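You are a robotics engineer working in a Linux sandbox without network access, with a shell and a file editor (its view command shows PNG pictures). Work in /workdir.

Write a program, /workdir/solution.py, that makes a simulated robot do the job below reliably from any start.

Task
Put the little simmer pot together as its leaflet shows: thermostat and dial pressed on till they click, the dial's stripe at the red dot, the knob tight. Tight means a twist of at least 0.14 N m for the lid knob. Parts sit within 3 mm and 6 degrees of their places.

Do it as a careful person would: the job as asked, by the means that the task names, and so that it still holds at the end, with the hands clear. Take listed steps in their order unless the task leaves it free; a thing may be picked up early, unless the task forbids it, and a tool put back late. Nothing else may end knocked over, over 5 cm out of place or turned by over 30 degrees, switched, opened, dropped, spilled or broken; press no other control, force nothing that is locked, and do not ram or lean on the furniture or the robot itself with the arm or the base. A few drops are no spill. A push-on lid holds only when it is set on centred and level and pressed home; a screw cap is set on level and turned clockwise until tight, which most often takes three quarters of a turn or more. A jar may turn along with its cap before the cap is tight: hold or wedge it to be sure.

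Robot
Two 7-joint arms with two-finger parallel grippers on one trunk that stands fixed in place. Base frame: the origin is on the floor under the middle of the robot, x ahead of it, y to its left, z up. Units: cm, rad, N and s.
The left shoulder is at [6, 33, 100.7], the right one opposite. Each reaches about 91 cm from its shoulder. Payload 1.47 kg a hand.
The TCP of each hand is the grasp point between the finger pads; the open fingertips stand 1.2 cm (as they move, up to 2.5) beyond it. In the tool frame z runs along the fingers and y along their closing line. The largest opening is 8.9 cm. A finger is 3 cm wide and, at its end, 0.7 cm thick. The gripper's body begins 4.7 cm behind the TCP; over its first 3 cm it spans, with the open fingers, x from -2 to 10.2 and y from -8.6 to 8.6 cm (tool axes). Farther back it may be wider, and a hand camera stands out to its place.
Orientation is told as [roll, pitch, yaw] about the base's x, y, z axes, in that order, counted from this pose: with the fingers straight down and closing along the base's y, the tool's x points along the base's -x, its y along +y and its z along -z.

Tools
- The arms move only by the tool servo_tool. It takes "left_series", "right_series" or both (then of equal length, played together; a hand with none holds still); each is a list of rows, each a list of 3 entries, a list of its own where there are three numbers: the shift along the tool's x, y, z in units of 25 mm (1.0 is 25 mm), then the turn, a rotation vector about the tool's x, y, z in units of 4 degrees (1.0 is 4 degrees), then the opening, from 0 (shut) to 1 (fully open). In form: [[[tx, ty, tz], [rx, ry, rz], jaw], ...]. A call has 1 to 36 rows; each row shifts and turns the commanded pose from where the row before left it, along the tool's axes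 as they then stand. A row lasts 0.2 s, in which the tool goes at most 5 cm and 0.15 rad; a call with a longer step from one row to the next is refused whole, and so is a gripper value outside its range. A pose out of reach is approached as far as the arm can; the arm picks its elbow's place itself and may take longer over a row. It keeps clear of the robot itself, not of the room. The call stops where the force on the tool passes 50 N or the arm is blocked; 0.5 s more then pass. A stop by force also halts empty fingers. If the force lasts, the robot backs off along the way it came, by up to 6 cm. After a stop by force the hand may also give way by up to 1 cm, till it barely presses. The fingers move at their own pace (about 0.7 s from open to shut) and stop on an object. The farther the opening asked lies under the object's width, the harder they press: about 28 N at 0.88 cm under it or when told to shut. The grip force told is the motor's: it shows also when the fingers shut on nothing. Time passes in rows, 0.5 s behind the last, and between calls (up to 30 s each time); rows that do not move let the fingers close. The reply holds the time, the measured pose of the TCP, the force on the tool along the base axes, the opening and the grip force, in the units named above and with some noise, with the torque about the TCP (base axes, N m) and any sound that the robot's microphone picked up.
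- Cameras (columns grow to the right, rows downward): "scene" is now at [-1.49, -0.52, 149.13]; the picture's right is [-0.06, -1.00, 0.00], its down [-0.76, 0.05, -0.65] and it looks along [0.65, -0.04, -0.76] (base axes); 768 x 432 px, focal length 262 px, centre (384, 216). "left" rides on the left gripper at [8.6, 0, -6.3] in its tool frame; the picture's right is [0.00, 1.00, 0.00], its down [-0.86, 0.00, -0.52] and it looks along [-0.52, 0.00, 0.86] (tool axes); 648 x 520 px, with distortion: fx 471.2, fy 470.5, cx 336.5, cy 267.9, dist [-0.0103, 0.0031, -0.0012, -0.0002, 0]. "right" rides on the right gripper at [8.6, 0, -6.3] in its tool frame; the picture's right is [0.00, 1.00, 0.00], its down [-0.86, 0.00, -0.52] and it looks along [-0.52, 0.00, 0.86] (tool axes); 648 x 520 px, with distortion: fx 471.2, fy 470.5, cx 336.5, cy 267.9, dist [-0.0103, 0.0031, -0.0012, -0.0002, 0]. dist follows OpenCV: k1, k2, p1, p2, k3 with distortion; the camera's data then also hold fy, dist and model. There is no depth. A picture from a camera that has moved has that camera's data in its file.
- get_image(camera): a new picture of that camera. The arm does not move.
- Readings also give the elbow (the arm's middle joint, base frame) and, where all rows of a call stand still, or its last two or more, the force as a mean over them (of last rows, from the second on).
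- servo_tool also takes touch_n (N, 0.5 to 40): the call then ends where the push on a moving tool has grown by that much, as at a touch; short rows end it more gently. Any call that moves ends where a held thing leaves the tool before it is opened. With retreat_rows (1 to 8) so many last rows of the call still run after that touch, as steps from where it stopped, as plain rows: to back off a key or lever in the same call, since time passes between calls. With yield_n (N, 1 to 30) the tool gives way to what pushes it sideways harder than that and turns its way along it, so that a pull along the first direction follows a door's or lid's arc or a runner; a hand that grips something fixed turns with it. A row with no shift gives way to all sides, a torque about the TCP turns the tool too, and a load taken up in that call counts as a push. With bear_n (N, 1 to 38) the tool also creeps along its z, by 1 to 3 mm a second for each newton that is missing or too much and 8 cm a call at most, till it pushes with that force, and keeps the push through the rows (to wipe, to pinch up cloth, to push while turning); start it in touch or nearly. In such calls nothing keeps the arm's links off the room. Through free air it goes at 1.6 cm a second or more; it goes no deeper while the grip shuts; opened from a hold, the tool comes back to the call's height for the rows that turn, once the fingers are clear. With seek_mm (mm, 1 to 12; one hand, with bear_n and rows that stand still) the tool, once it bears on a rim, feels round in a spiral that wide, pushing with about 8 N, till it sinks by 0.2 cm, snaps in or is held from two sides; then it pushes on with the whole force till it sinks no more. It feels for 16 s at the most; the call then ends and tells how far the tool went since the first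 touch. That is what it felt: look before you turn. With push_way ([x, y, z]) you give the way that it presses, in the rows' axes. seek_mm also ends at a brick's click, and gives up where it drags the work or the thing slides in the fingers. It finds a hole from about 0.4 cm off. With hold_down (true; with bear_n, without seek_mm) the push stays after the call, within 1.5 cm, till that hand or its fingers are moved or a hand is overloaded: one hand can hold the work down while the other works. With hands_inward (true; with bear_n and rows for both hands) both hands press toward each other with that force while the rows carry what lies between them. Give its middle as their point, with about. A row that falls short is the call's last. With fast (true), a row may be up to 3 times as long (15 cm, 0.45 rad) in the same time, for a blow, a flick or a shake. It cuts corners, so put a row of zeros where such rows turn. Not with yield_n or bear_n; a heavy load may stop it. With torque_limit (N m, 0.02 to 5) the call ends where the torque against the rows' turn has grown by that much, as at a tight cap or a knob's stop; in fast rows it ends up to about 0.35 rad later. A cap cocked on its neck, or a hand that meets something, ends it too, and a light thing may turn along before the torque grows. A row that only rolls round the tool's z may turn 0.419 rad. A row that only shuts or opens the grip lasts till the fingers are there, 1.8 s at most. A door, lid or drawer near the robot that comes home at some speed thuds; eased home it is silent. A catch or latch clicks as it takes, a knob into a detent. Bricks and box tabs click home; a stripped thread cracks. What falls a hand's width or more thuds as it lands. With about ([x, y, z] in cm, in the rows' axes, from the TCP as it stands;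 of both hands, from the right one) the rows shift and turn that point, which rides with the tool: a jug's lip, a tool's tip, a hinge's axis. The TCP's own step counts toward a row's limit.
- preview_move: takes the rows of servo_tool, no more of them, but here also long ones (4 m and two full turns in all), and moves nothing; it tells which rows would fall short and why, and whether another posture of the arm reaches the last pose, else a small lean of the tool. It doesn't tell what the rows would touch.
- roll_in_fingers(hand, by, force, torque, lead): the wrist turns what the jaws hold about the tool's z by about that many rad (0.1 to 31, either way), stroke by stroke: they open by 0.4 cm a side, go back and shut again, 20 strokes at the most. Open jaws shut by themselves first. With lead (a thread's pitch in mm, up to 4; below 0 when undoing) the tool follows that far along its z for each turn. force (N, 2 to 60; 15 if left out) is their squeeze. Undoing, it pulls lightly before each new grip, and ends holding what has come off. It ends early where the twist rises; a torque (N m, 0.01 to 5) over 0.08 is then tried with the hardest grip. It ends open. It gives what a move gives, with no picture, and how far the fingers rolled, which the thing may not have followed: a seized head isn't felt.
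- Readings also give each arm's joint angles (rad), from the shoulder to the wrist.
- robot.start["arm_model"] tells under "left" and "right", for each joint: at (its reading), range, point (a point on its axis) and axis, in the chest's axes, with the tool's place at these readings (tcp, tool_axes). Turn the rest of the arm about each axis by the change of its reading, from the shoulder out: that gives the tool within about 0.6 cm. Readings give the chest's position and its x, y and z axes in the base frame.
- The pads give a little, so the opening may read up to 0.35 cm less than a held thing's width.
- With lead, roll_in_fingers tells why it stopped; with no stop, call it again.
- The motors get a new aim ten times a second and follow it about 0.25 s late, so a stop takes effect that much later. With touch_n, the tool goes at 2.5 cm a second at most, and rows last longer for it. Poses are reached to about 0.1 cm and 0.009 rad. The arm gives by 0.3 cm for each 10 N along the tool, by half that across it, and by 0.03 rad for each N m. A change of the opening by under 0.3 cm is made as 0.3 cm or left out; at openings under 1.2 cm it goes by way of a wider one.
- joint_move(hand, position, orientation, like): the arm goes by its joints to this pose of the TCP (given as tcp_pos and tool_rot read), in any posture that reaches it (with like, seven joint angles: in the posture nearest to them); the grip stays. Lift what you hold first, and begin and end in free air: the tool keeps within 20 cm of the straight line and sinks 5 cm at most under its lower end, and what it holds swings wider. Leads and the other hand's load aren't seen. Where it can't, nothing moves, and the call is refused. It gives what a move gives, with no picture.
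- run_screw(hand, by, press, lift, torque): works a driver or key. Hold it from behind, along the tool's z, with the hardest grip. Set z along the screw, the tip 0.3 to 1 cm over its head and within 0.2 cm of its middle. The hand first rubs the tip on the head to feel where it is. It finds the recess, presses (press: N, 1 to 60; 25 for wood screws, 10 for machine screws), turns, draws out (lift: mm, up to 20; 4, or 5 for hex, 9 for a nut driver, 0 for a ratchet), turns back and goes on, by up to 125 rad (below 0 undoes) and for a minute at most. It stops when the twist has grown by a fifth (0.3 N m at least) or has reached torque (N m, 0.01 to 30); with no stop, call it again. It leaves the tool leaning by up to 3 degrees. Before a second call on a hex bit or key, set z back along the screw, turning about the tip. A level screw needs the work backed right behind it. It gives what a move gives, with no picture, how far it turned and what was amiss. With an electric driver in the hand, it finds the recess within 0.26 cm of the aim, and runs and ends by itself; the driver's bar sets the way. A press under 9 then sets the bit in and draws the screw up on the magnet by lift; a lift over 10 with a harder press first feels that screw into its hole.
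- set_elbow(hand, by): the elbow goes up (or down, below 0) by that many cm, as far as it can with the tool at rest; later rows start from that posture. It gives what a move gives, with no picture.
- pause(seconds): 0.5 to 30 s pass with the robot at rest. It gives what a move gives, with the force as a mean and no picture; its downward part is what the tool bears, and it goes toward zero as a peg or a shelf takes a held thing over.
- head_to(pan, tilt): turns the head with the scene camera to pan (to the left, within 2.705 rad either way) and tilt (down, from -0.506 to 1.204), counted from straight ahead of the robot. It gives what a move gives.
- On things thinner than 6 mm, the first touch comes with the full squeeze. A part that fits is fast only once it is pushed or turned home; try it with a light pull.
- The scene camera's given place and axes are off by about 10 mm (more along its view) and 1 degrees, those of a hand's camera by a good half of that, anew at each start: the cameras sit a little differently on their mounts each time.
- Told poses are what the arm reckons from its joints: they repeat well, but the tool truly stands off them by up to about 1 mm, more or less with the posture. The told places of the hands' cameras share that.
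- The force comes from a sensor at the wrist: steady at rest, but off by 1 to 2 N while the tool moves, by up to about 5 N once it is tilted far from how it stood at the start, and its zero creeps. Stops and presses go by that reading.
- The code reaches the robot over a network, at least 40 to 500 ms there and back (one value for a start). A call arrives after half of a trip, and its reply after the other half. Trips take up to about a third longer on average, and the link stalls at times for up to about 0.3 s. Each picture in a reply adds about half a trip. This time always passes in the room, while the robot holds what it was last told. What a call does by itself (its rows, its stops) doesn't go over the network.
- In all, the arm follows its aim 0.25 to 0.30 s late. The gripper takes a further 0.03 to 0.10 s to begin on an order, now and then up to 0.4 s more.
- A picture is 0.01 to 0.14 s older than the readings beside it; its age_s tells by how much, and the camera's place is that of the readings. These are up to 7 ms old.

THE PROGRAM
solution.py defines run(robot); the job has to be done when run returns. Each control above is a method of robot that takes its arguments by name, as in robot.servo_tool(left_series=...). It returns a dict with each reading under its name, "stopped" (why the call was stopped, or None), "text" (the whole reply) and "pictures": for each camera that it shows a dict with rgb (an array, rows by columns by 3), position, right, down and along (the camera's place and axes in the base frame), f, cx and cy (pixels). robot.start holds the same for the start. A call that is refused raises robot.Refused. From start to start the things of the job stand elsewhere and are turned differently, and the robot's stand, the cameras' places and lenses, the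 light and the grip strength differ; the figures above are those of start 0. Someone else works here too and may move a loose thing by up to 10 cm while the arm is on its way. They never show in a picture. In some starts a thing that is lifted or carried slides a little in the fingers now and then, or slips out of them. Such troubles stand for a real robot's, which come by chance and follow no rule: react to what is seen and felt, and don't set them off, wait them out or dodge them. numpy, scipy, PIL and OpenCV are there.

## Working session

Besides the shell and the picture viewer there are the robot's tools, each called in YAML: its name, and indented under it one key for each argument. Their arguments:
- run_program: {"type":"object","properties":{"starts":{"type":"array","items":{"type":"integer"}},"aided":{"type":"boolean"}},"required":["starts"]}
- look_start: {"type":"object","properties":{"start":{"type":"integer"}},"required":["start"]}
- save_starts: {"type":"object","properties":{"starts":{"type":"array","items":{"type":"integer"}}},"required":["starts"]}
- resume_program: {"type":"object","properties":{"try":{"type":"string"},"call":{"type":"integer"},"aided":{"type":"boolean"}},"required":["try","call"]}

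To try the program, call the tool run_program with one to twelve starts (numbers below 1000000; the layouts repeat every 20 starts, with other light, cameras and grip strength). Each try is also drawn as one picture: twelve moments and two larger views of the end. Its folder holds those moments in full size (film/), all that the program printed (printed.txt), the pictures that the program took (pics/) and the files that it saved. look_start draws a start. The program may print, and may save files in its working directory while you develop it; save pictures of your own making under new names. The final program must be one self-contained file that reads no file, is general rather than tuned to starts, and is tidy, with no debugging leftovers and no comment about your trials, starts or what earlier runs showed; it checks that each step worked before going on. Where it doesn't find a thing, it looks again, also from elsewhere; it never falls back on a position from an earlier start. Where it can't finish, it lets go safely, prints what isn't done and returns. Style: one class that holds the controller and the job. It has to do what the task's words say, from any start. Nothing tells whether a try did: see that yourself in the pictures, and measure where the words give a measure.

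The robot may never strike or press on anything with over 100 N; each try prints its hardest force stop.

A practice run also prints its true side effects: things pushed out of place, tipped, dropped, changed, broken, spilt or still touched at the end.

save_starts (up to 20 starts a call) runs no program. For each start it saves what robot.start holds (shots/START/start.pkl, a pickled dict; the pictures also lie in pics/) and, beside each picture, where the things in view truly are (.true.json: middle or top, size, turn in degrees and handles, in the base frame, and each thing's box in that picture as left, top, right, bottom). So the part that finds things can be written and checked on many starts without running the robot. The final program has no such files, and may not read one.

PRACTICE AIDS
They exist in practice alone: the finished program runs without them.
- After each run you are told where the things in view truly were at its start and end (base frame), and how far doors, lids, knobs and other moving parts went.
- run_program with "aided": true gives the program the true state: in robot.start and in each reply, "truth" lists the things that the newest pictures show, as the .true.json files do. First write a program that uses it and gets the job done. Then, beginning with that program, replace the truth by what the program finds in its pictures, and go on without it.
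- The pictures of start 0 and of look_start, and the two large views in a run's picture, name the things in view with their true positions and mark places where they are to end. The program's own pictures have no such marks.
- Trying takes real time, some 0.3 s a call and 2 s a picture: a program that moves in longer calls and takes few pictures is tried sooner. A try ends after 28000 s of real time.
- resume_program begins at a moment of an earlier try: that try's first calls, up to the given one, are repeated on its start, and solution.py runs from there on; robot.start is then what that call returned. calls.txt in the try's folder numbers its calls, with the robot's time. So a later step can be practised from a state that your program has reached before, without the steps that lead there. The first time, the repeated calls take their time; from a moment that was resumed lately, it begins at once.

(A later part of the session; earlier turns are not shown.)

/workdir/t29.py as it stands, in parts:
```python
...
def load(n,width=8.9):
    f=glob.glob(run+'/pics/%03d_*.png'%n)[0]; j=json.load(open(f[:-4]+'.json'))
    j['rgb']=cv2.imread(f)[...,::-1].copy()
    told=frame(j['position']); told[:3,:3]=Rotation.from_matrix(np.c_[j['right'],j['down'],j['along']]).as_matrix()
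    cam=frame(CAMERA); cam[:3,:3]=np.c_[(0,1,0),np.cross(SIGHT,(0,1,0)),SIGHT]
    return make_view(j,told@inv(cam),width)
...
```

```bash
cd /workdir && grep -n "met something" -B45 -A25 solution.py | head -150
```

```text
1292-            for aside, pitch in ((10, 0.4), (37, 0.2)):
1293-                wide.append(self.look_at(np.array((x - 3, y + side * aside, self.table)), 47, side * pi / 2, pitch))
1294-        self.level_cameras()
1295-        wide.append(correct(first, self.cameras['right']))
1296-        self.area, self.leaflet = map_table(close + wide, self.base.pose)
1297-        for view in wide:
1298-            self.detect(view, [kind for kind in SHAPES if COUNTS[kind]])
1299-        for view in close:
1300-            self.detect(view, self.missing())
1301-        self.search_for(self.missing(), self.base.pose[:2, 3])
1302-
1303-    # --------------------------------------------------------------------------------------- handling
1304-
1305-    def take(self, things, targets):
1306-        """Picks one of the things up in a way that suits a target; returns that way, or None if there is none."""
1307-        way = self.plan(things, targets)
1308-        for _ in range(5):
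1309-            if way is None:
1310-                return None
1311-            thing, pick, up = way.thing, way.start @ way.grip, way.start[2, :3]
1312-            self.use(way.hand)
1313-            self.observe(self.look_at(middle_of(thing.part, thing.pose), 19 + 1.2 * thing.part.radius, heading(pick),
1314-                                      max(-np.arcsin(pick[2, 0]), 0)), thing)
1315-            things = [each for each in self.loose(thing.kind)
1316-                      if each.score and apart(each.pose, thing.pose) < 12 and each.pose[2, :3] @ up > 0.9]
1317-            if not things:
1318-                raise Setback(f'the {thing.kind} does not lie as it was seen')
1319-            seen = any(each is thing for each in things)
1320-            way = self.plan([thing] if seen else things, targets)
1321-            if seen and way and way.hand == self.hand:
1322-                thing.pose = way.start
1323-                self.grasp(way)
1324-                self.glide(shifted(self.pose(), z=1), 0.4)
1325-                self.rise()
1326-                self.check_grip()
1327-                return way
1328-        raise Setback(f'the {thing.kind} was not seen steadily')
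1329-
1330-    def grasp(self, way):
1331-        """Shuts the fingers on a thing and sees how it sits in them."""
1332-        thing, pick = way.thing, way.thing.pose @ way.grip
1333-        self.set_jaw(way.width + SPARE_OPENING)
1334-        stops = [pick] if thing.part.small or tilt(thing.pose) < 0.5 else [shifted(pick, *3 * thing.pose[:3, 2]), pick]
1335-        self.travel(self.above(stops[0], thing.part, thing.pose))
1336-        if any(self.lower(stop, 0.5, 4) for stop in stops):
1337:            raise Setback(f'the fingers met something on their way to the {thing.kind}')
1338-        self.settle(pick)
1339-        self.set_jaw(0)
1340-        self.held, self.hold, self.width = thing, inv(self.pose()) @ thing.pose, way.width
1341-        self.check_grip()
1342-        self.measure_hold(self.look(), GRASP_SLACK)
1343-
1344-    def check_grip(self):
1345-        if not -min(0.45, self.width / 2) < self.reading('width') - self.width < 0.6:
1346-            raise Setback(f'the {self.held.kind} is not in the fingers as it should be')
1347-
1348-    def carry(self, target):
1349-        """Brings the held thing high over a pose."""
1350-        self.travel(self.above(target @ inv(self.hold), self.held.part, target))
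1351-        self.check_grip()
1352-
1353-    def measure_hold(self, view, slack):
1354-        """Sees how the held thing sits in the fingers.  A small part's size in the picture tells too little of
1355-        its distance to go by."""
1356-        part, pivot = self.held.part, frame(apply(view.hand, PADS), heading(view.hand))
1357-        pose, score = fit_freely(view, part, view.hand @ self.hold, slack, pivot, swell=0.01 * part.small)
1358-        if score < 0.25:
1359-            raise Setback(f'the {self.held.kind} is not seen in the fingers')
1360-        self.hold = inv(view.hand) @ pose
1361-
1362-    def measure_host(self, view, host):
--
1602-                    free = abs(stretch(arm, pose)[1]) < 2.4 and all(
1603-                        self.clearance(hand, shifted(pose, z=z), width + SPARE_OPENING, knob) > 0.8 for z in (0, 5))
1604-                    run = (run + [pose])[-12:] if free else []
1605-                    if len(run) > 4:
1606-                        strokes.append((min(len(run), 8) + 0.1 * len(run) - 8 * tilt(grip), run))
1607-        return max(strokes, key=lambda pair: pair[0])
1608-
1609-    def plan_screwing(self, knob, lid):
1610-        """A hand and its pose to hold the lid still, and the other hand with its stroke."""
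1611-        plans, rim = [], apply(lid.pose, (0, 0, 0.93))
1612-        poses = [fingertips_on(rim + (*polar(-3.5, yaw), 0), yaw, -lean, FULLY_OPEN)
1613-                 for yaw in TURNS for lean in (1.1, 1.25, 1.4)]
1614-        for holder, turner in (SIDES, reversed(SIDES)):
1615-            free = [pose for pose in poses if self.clearance(holder, pose, FULLY_OPEN, lid) > 0.3
1616-                    and self.clearance(holder, self.above(pose, None, None), FULLY_OPEN) > 1]
1617-            for pose in sorted(free, key=lambda each: self.strain(holder, each) - 4 * tilt(each))[:8]:
1618-                self.bracing = arm_solids(self.arms[holder], pose, FULLY_OPEN)
1619-                worth, stroke = self.longest_stroke(turner, knob)
1620-                worth += 4 * tilt(pose) - self.strain(holder, pose) + self.setbacks * self.chance.uniform()
1621-                plans += [(worth, holder, pose, turner, stroke)] * bool(stroke)
1622-                self.bracing = []
1623-        if not plans:
1624-            raise Setback('no way to turn the knob')
1625-        return max(plans, key=lambda each: each[0])[1:]
1626-
1627-    def tighten(self, axis, opening):
1628-        """Grips the knob, turns it on by small steps and returns the second highest twist that it takes.  The
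1629-        sensor's zero shifts as the hand turns, so twists count from what it reads with open fingers right there."""
1630-        slack, twists = self.twist_about(axis), [0, 0]
1631-        self.set_jaw(0)
1632-        while len(twists) < 9 and sorted(twists)[-2] < TIGHT:
1633-            self.glide(axis @ frame(yaw=-0.035) @ inv(axis) @ self.pose())
1634-            twists.append(self.twist_about(axis) - slack)
1635-        self.set_jaw(opening)
1636-        return sorted(twists)[-2]
1637-
1638-    def turn_knob(self, knob, stroke, hold_lid):
1639-        """Turns the knob stroke by stroke, following it where it pushes sideways, till it is tight."""
1640-        opening, axis, twist = 2 * knob.part.radius + SPARE_OPENING, frame(knob.pose[:3, 3]), 0
1641-        stroke = [inv(axis) @ pose for pose in stroke]
1642-        self.set_jaw(opening)
1643-        self.travel(shifted(axis @ stroke[0], z=5))
1644-        self.measure_host(self.look(), self.fitted('lid'))
1645-        axis = frame(knob.pose[:3, 3])
1646-        if self.lower(axis @ stroke[0], 0.5, 4):
1647:            raise Setback('the fingers met something on their way to the knob')
1648-        for _ in range(int(36 / (TURNS[1] * (len(stroke) - 2)))):
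1649-            hold_lid()
1650-            self.settle(axis @ stroke[0])
1651-            idle = self.reading('force')
1652-            self.set_jaw(0)
1653-            if abs(self.reading('width') - 2 * knob.part.radius) > 0.5:
1654-                raise Setback('the knob is not between the fingers')
1655-            pushed = self.reading('force') - idle
1656-            legs = [(shifted(axis @ pose, z=-0.006 * k), 1) for k, pose in enumerate(stroke[1:-1])]
1657-            stopped = self.servo(legs, torque_limit=TIGHT)
1658-            force, torque = self.reading('force'), self.twist_about(axis)
1659-            self.set_jaw(opening)
1660-            pushed += force - self.reading('force')
1661-            before, twist = twist, 0
1662-            if stopped or torque - self.twist_about(axis) > 0.09:
1663-                hold_lid()
1664-                twist = self.tighten(axis, opening)
1665-            if twist > TIGHT or min(twist, before) > TIGHT_ENOUGH:
1666-                return
1667-            axis = shifted(axis, *np.clip(0.35 * pushed * GIVE, -0.1, 0.1)[:2])
1668-            nearest = np.argmin([abs(wrap(heading(pose) - heading(self.pose()))) for pose in stroke])
1669-            self.servo([(axis @ pose, 1) for pose in stroke[nearest::-1]])
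1670-        raise Setback('the knob does not get tight')
1671-
1672-    def screw(self, step):
```

```bash
cd /workdir && d=runs/032_start5015; python3 - <<'E'
from PIL import Image, ImageDraw
import json
d='runs/032_start5015/pics/'
names=['095_left','104_left','110_left','120_left','123_left','131_left','135_left','142_left','145_left','154_left','165_left','174_left']
W,H=486,390
M=Image.new('RGB',(W*4,H*3))
for i,n in enumerate(names):
    im=Image.open(d+n+'.png').convert('RGB').resize((W,H))
    ImageDraw.Draw(im).text((4,4),n,fill=(255,255,0))
    M.paste(im,((i%4)*W,(i//4)*H))
M.save('v/b.png')
j=json.load(open(d+'123_left.json'));print(j)
E
sed -n 85,118p $d/calls.txt | tr '\n' ';'
```

```text
{'position': [56.81, 27.05, 95.21], 'right': [0.833, -0.5533, 0.0022], 'down': [-0.4748, -0.7129, 0.5161], 'along': [-0.2839, -0.431, -0.8566], 'f': 471.2, 'cx': 336.5, 'cy': 267.9, 'fy': 470.5, 'dist': [-0.0103, 0.0031, -0.0012, -0.0002, 0], 'model': 'radial', 'age_s': 0.023}
85 198.8 s servo_tool;86 201.1 s servo_tool;87 202.9 s joint_move;88 206.4 s servo_tool;89 206.8 s get_image;90 208.6 s servo_tool;91 209.8 s servo_tool;92 210.9 s servo_tool;93 215.3 s servo_tool;94 217.0 s servo_tool;95 218.7 s servo_tool;96 220.4 s servo_tool;97 222.0 s servo_tool;98 222.4 s get_image;99 234.0 s joint_move;100 234.4 s get_image;101 239.2 s servo_tool;102 240.7 s servo_tool;103 246.6 s servo_tool;104 248.5 s servo_tool;105 250.1 s servo_tool;106 254.0 s joint_move;107 254.3 s get_image;108 259.6 s servo_tool;109 261.2 s joint_move;110 261.5 s get_image;111 265.8 s servo_tool;112 268.7 s joint_move;113 269.1 s get_image;114 271.8 s servo_tool;115 273.5 s joint_move;116 273.9 s get_image;117 289.4 s joint_move;118 289.8 s get_image;
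```

View /workdir/v/b.png

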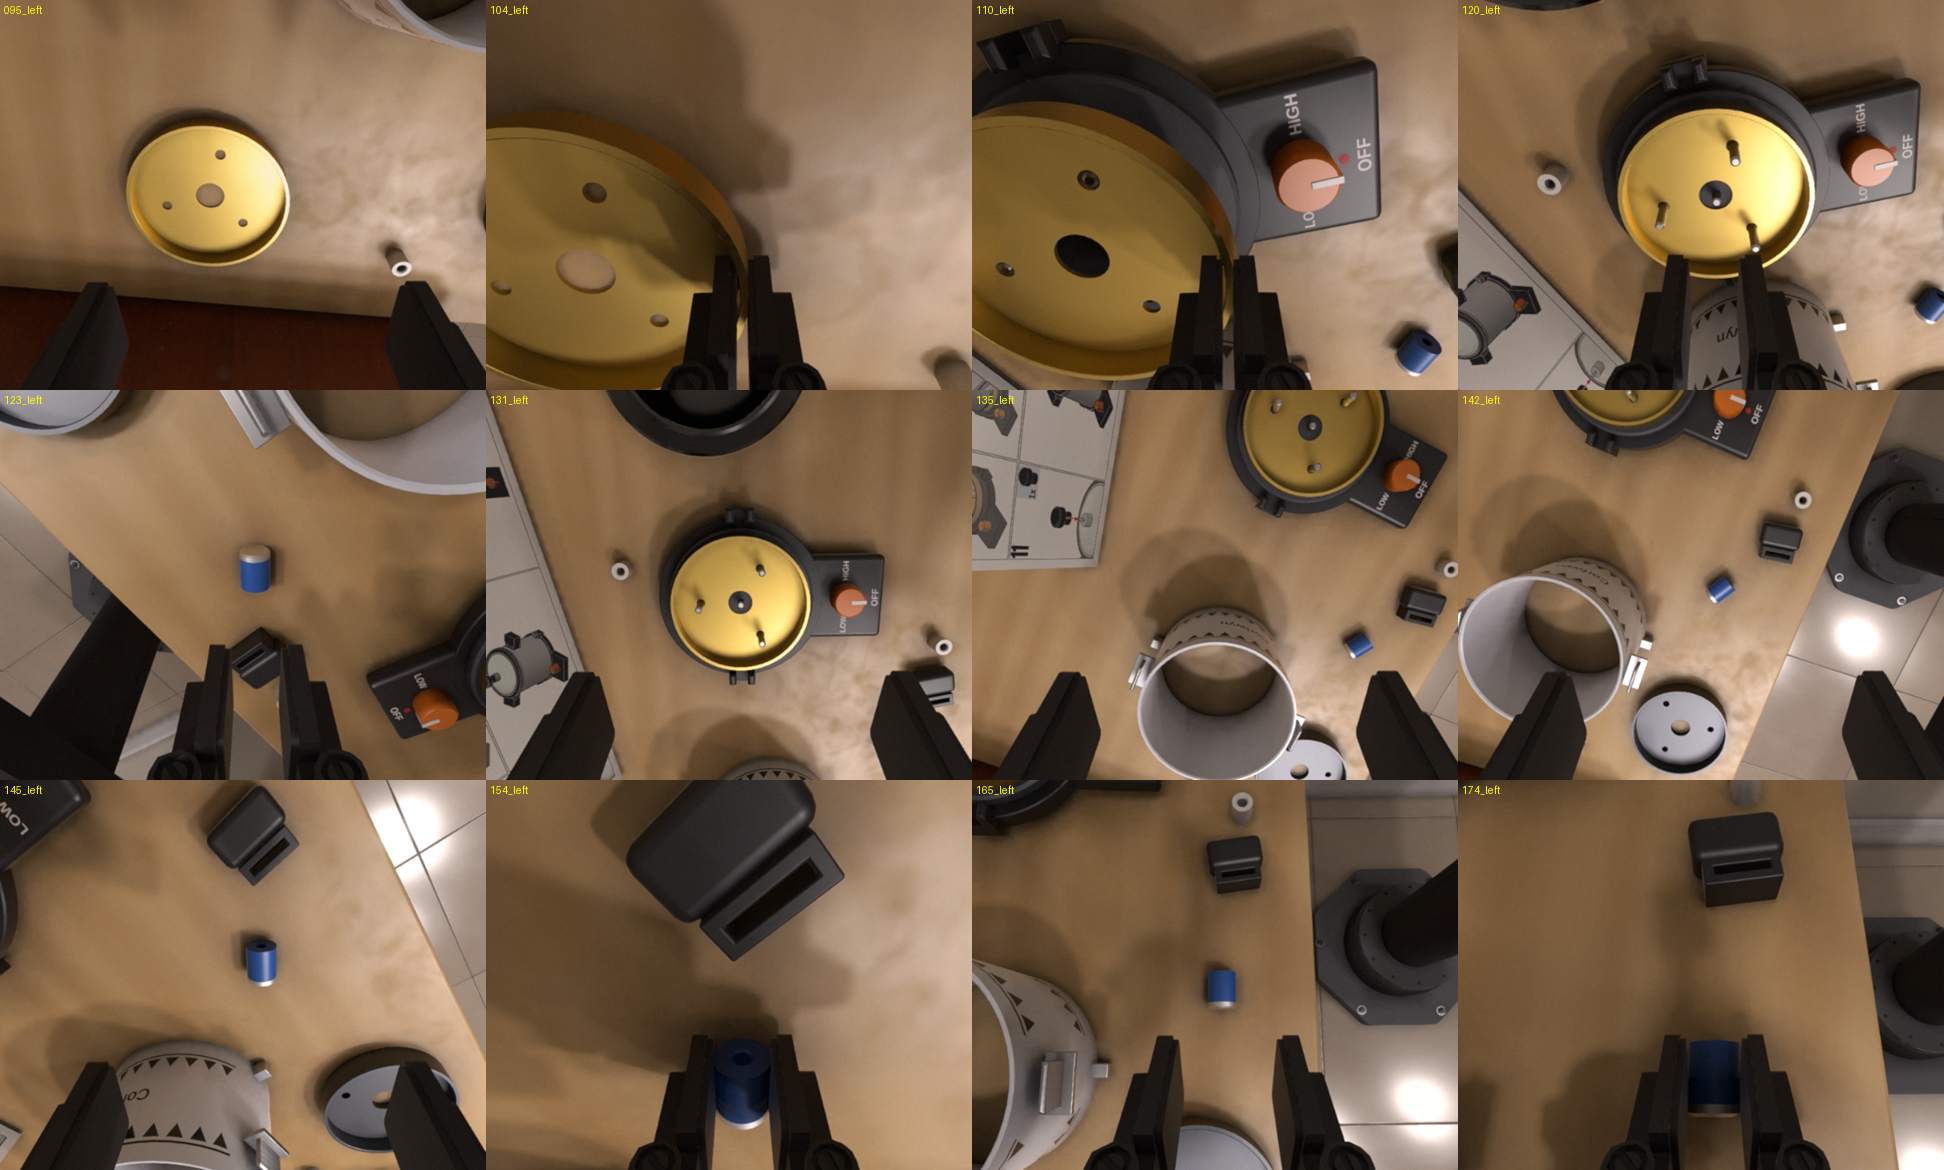

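```bash
cd /workdir && grep -n -E "^(class|import|from|def run)" solution.py; grep -n "print(" solution.py; sed -n 1,25p solution.py; tail -60 solution.py; for d in runs/032*; do cmp $d/solution.py solution.py || echo differs $d; done; python3 -c "import ast;ast.parse(open('solution.py').read());print('ok')"
```

```text
8:import re
9:from contextlib import suppress
10:from functools import cache, partial
11:from itertools import product
12:from types import SimpleNamespace as Record
14:import cv2
15:import numpy as np
16:from numpy import pi
17:from numpy.linalg import inv, norm
18:from scipy.optimize import least_squares
19:from scipy.spatial.transform import Rotation
844:class Setback(Exception):
868:class PotBuilder:
1788:def run(robot):
1770:                print(setback)
1785:            print('Not done:', ', '.join(f'{name} the {step.kind}' for name, step in tasks))
"""Puts the little simmer pot together in the order of its leaflet.

Every part is known by its shape.  The shapes are fitted to the edges in the hand cameras' pictures to
find the parts on the table, in the fingers and on the pot, and they serve to keep the hands clear.
Lengths are in cm, angles in rad, poses are 4 x 4 matrices.  A hand's pose has its origin at the TCP, z
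pointing back along the fingers, y along their closing line and x away from the camera.
"""
import re
from contextlib import suppress
from functools import cache, partial
from itertools import product
from types import SimpleNamespace as Record

import cv2
import numpy as np
from numpy import pi
from numpy.linalg import inv, norm
from scipy.optimize import least_squares
from scipy.spatial.transform import Rotation

# ---------------------------------------------------------------------------------------------- poses


def wrap(angle, period=2 * pi):
    return (angle + period / 2) % period - period / 2
                self.release()
            else:
                self.put_away()
        self.rise()

    def recover(self):
        """Lets go, then makes sure of where the pot stands and of the loose things round the hand."""
        place = self.pose()
        self.let_go()
        if self.base:
            self.find_pot()
            near = [thing for thing in self.things
                    if not thing.fitted and apart(thing.pose, place) < 12 + 2 * thing.part.radius]
            for thing in near:
                if thing.score and not thing.part.small:
                    self.observe(self.look_over(thing.pose[:2, 3]), thing)
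            self.observe(self.look_over(place[:2, 3]))
            self.search_for([thing.kind for thing in near], place[:2, 3])

    def put_away(self):
        """Sets the held thing on the table, back in its old place if it can."""
        thing, way = self.held, Record(thing=self.held, hand=self.hand, grip=inv(self.hold), width=self.width)
        rest = resting(thing.kind, *rest_of(thing))
        targets = [spot @ frame(yaw=yaw) @ rest for spot in self.free_spots(thing) for yaw in TURNS]
        self.efforts = {}
        if abs(thing.pose[2, 3] - self.table - rest[2, 3]) < 0.3 or not targets:
            targets = [thing.pose]
        self.set_down(min(targets, key=lambda each: self.effort(way, each)))

    def attempt(self, action, *arguments):
        """Runs an action, and again after each setback, a few times."""
        for self.setbacks in range(TRIES):
            for thing in self.things:
                if thing.fitted:
                    thing.pose = frame((*thing.pose[:2, 3], self.table + thing.level), heading(thing.pose))
            try:
                if self.setbacks:
                    self.recover()
                return action(*arguments)
            except Setback as setback:
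                print(setback)
        raise Setback('too many setbacks')

    def build(self):
        tasks = [(name, step) for step in STEPS for name in ('place', *step.finish)]
        tasks += [('centre', step) for step in STEPS if step.kind == 'lid']
        with suppress(Setback):
            self.attempt(self.survey)
            while tasks:
                self.attempt(getattr(self, tasks[0][0]), tasks[0][1])
                tasks.pop(0)
        with suppress(Setback):
            self.let_go()
            self.park()
        if tasks:
            print('Not done:', ', '.join(f'{name} the {step.kind}' for name, step in tasks))


def run(robot):
    PotBuilder(robot).build()
ok
```

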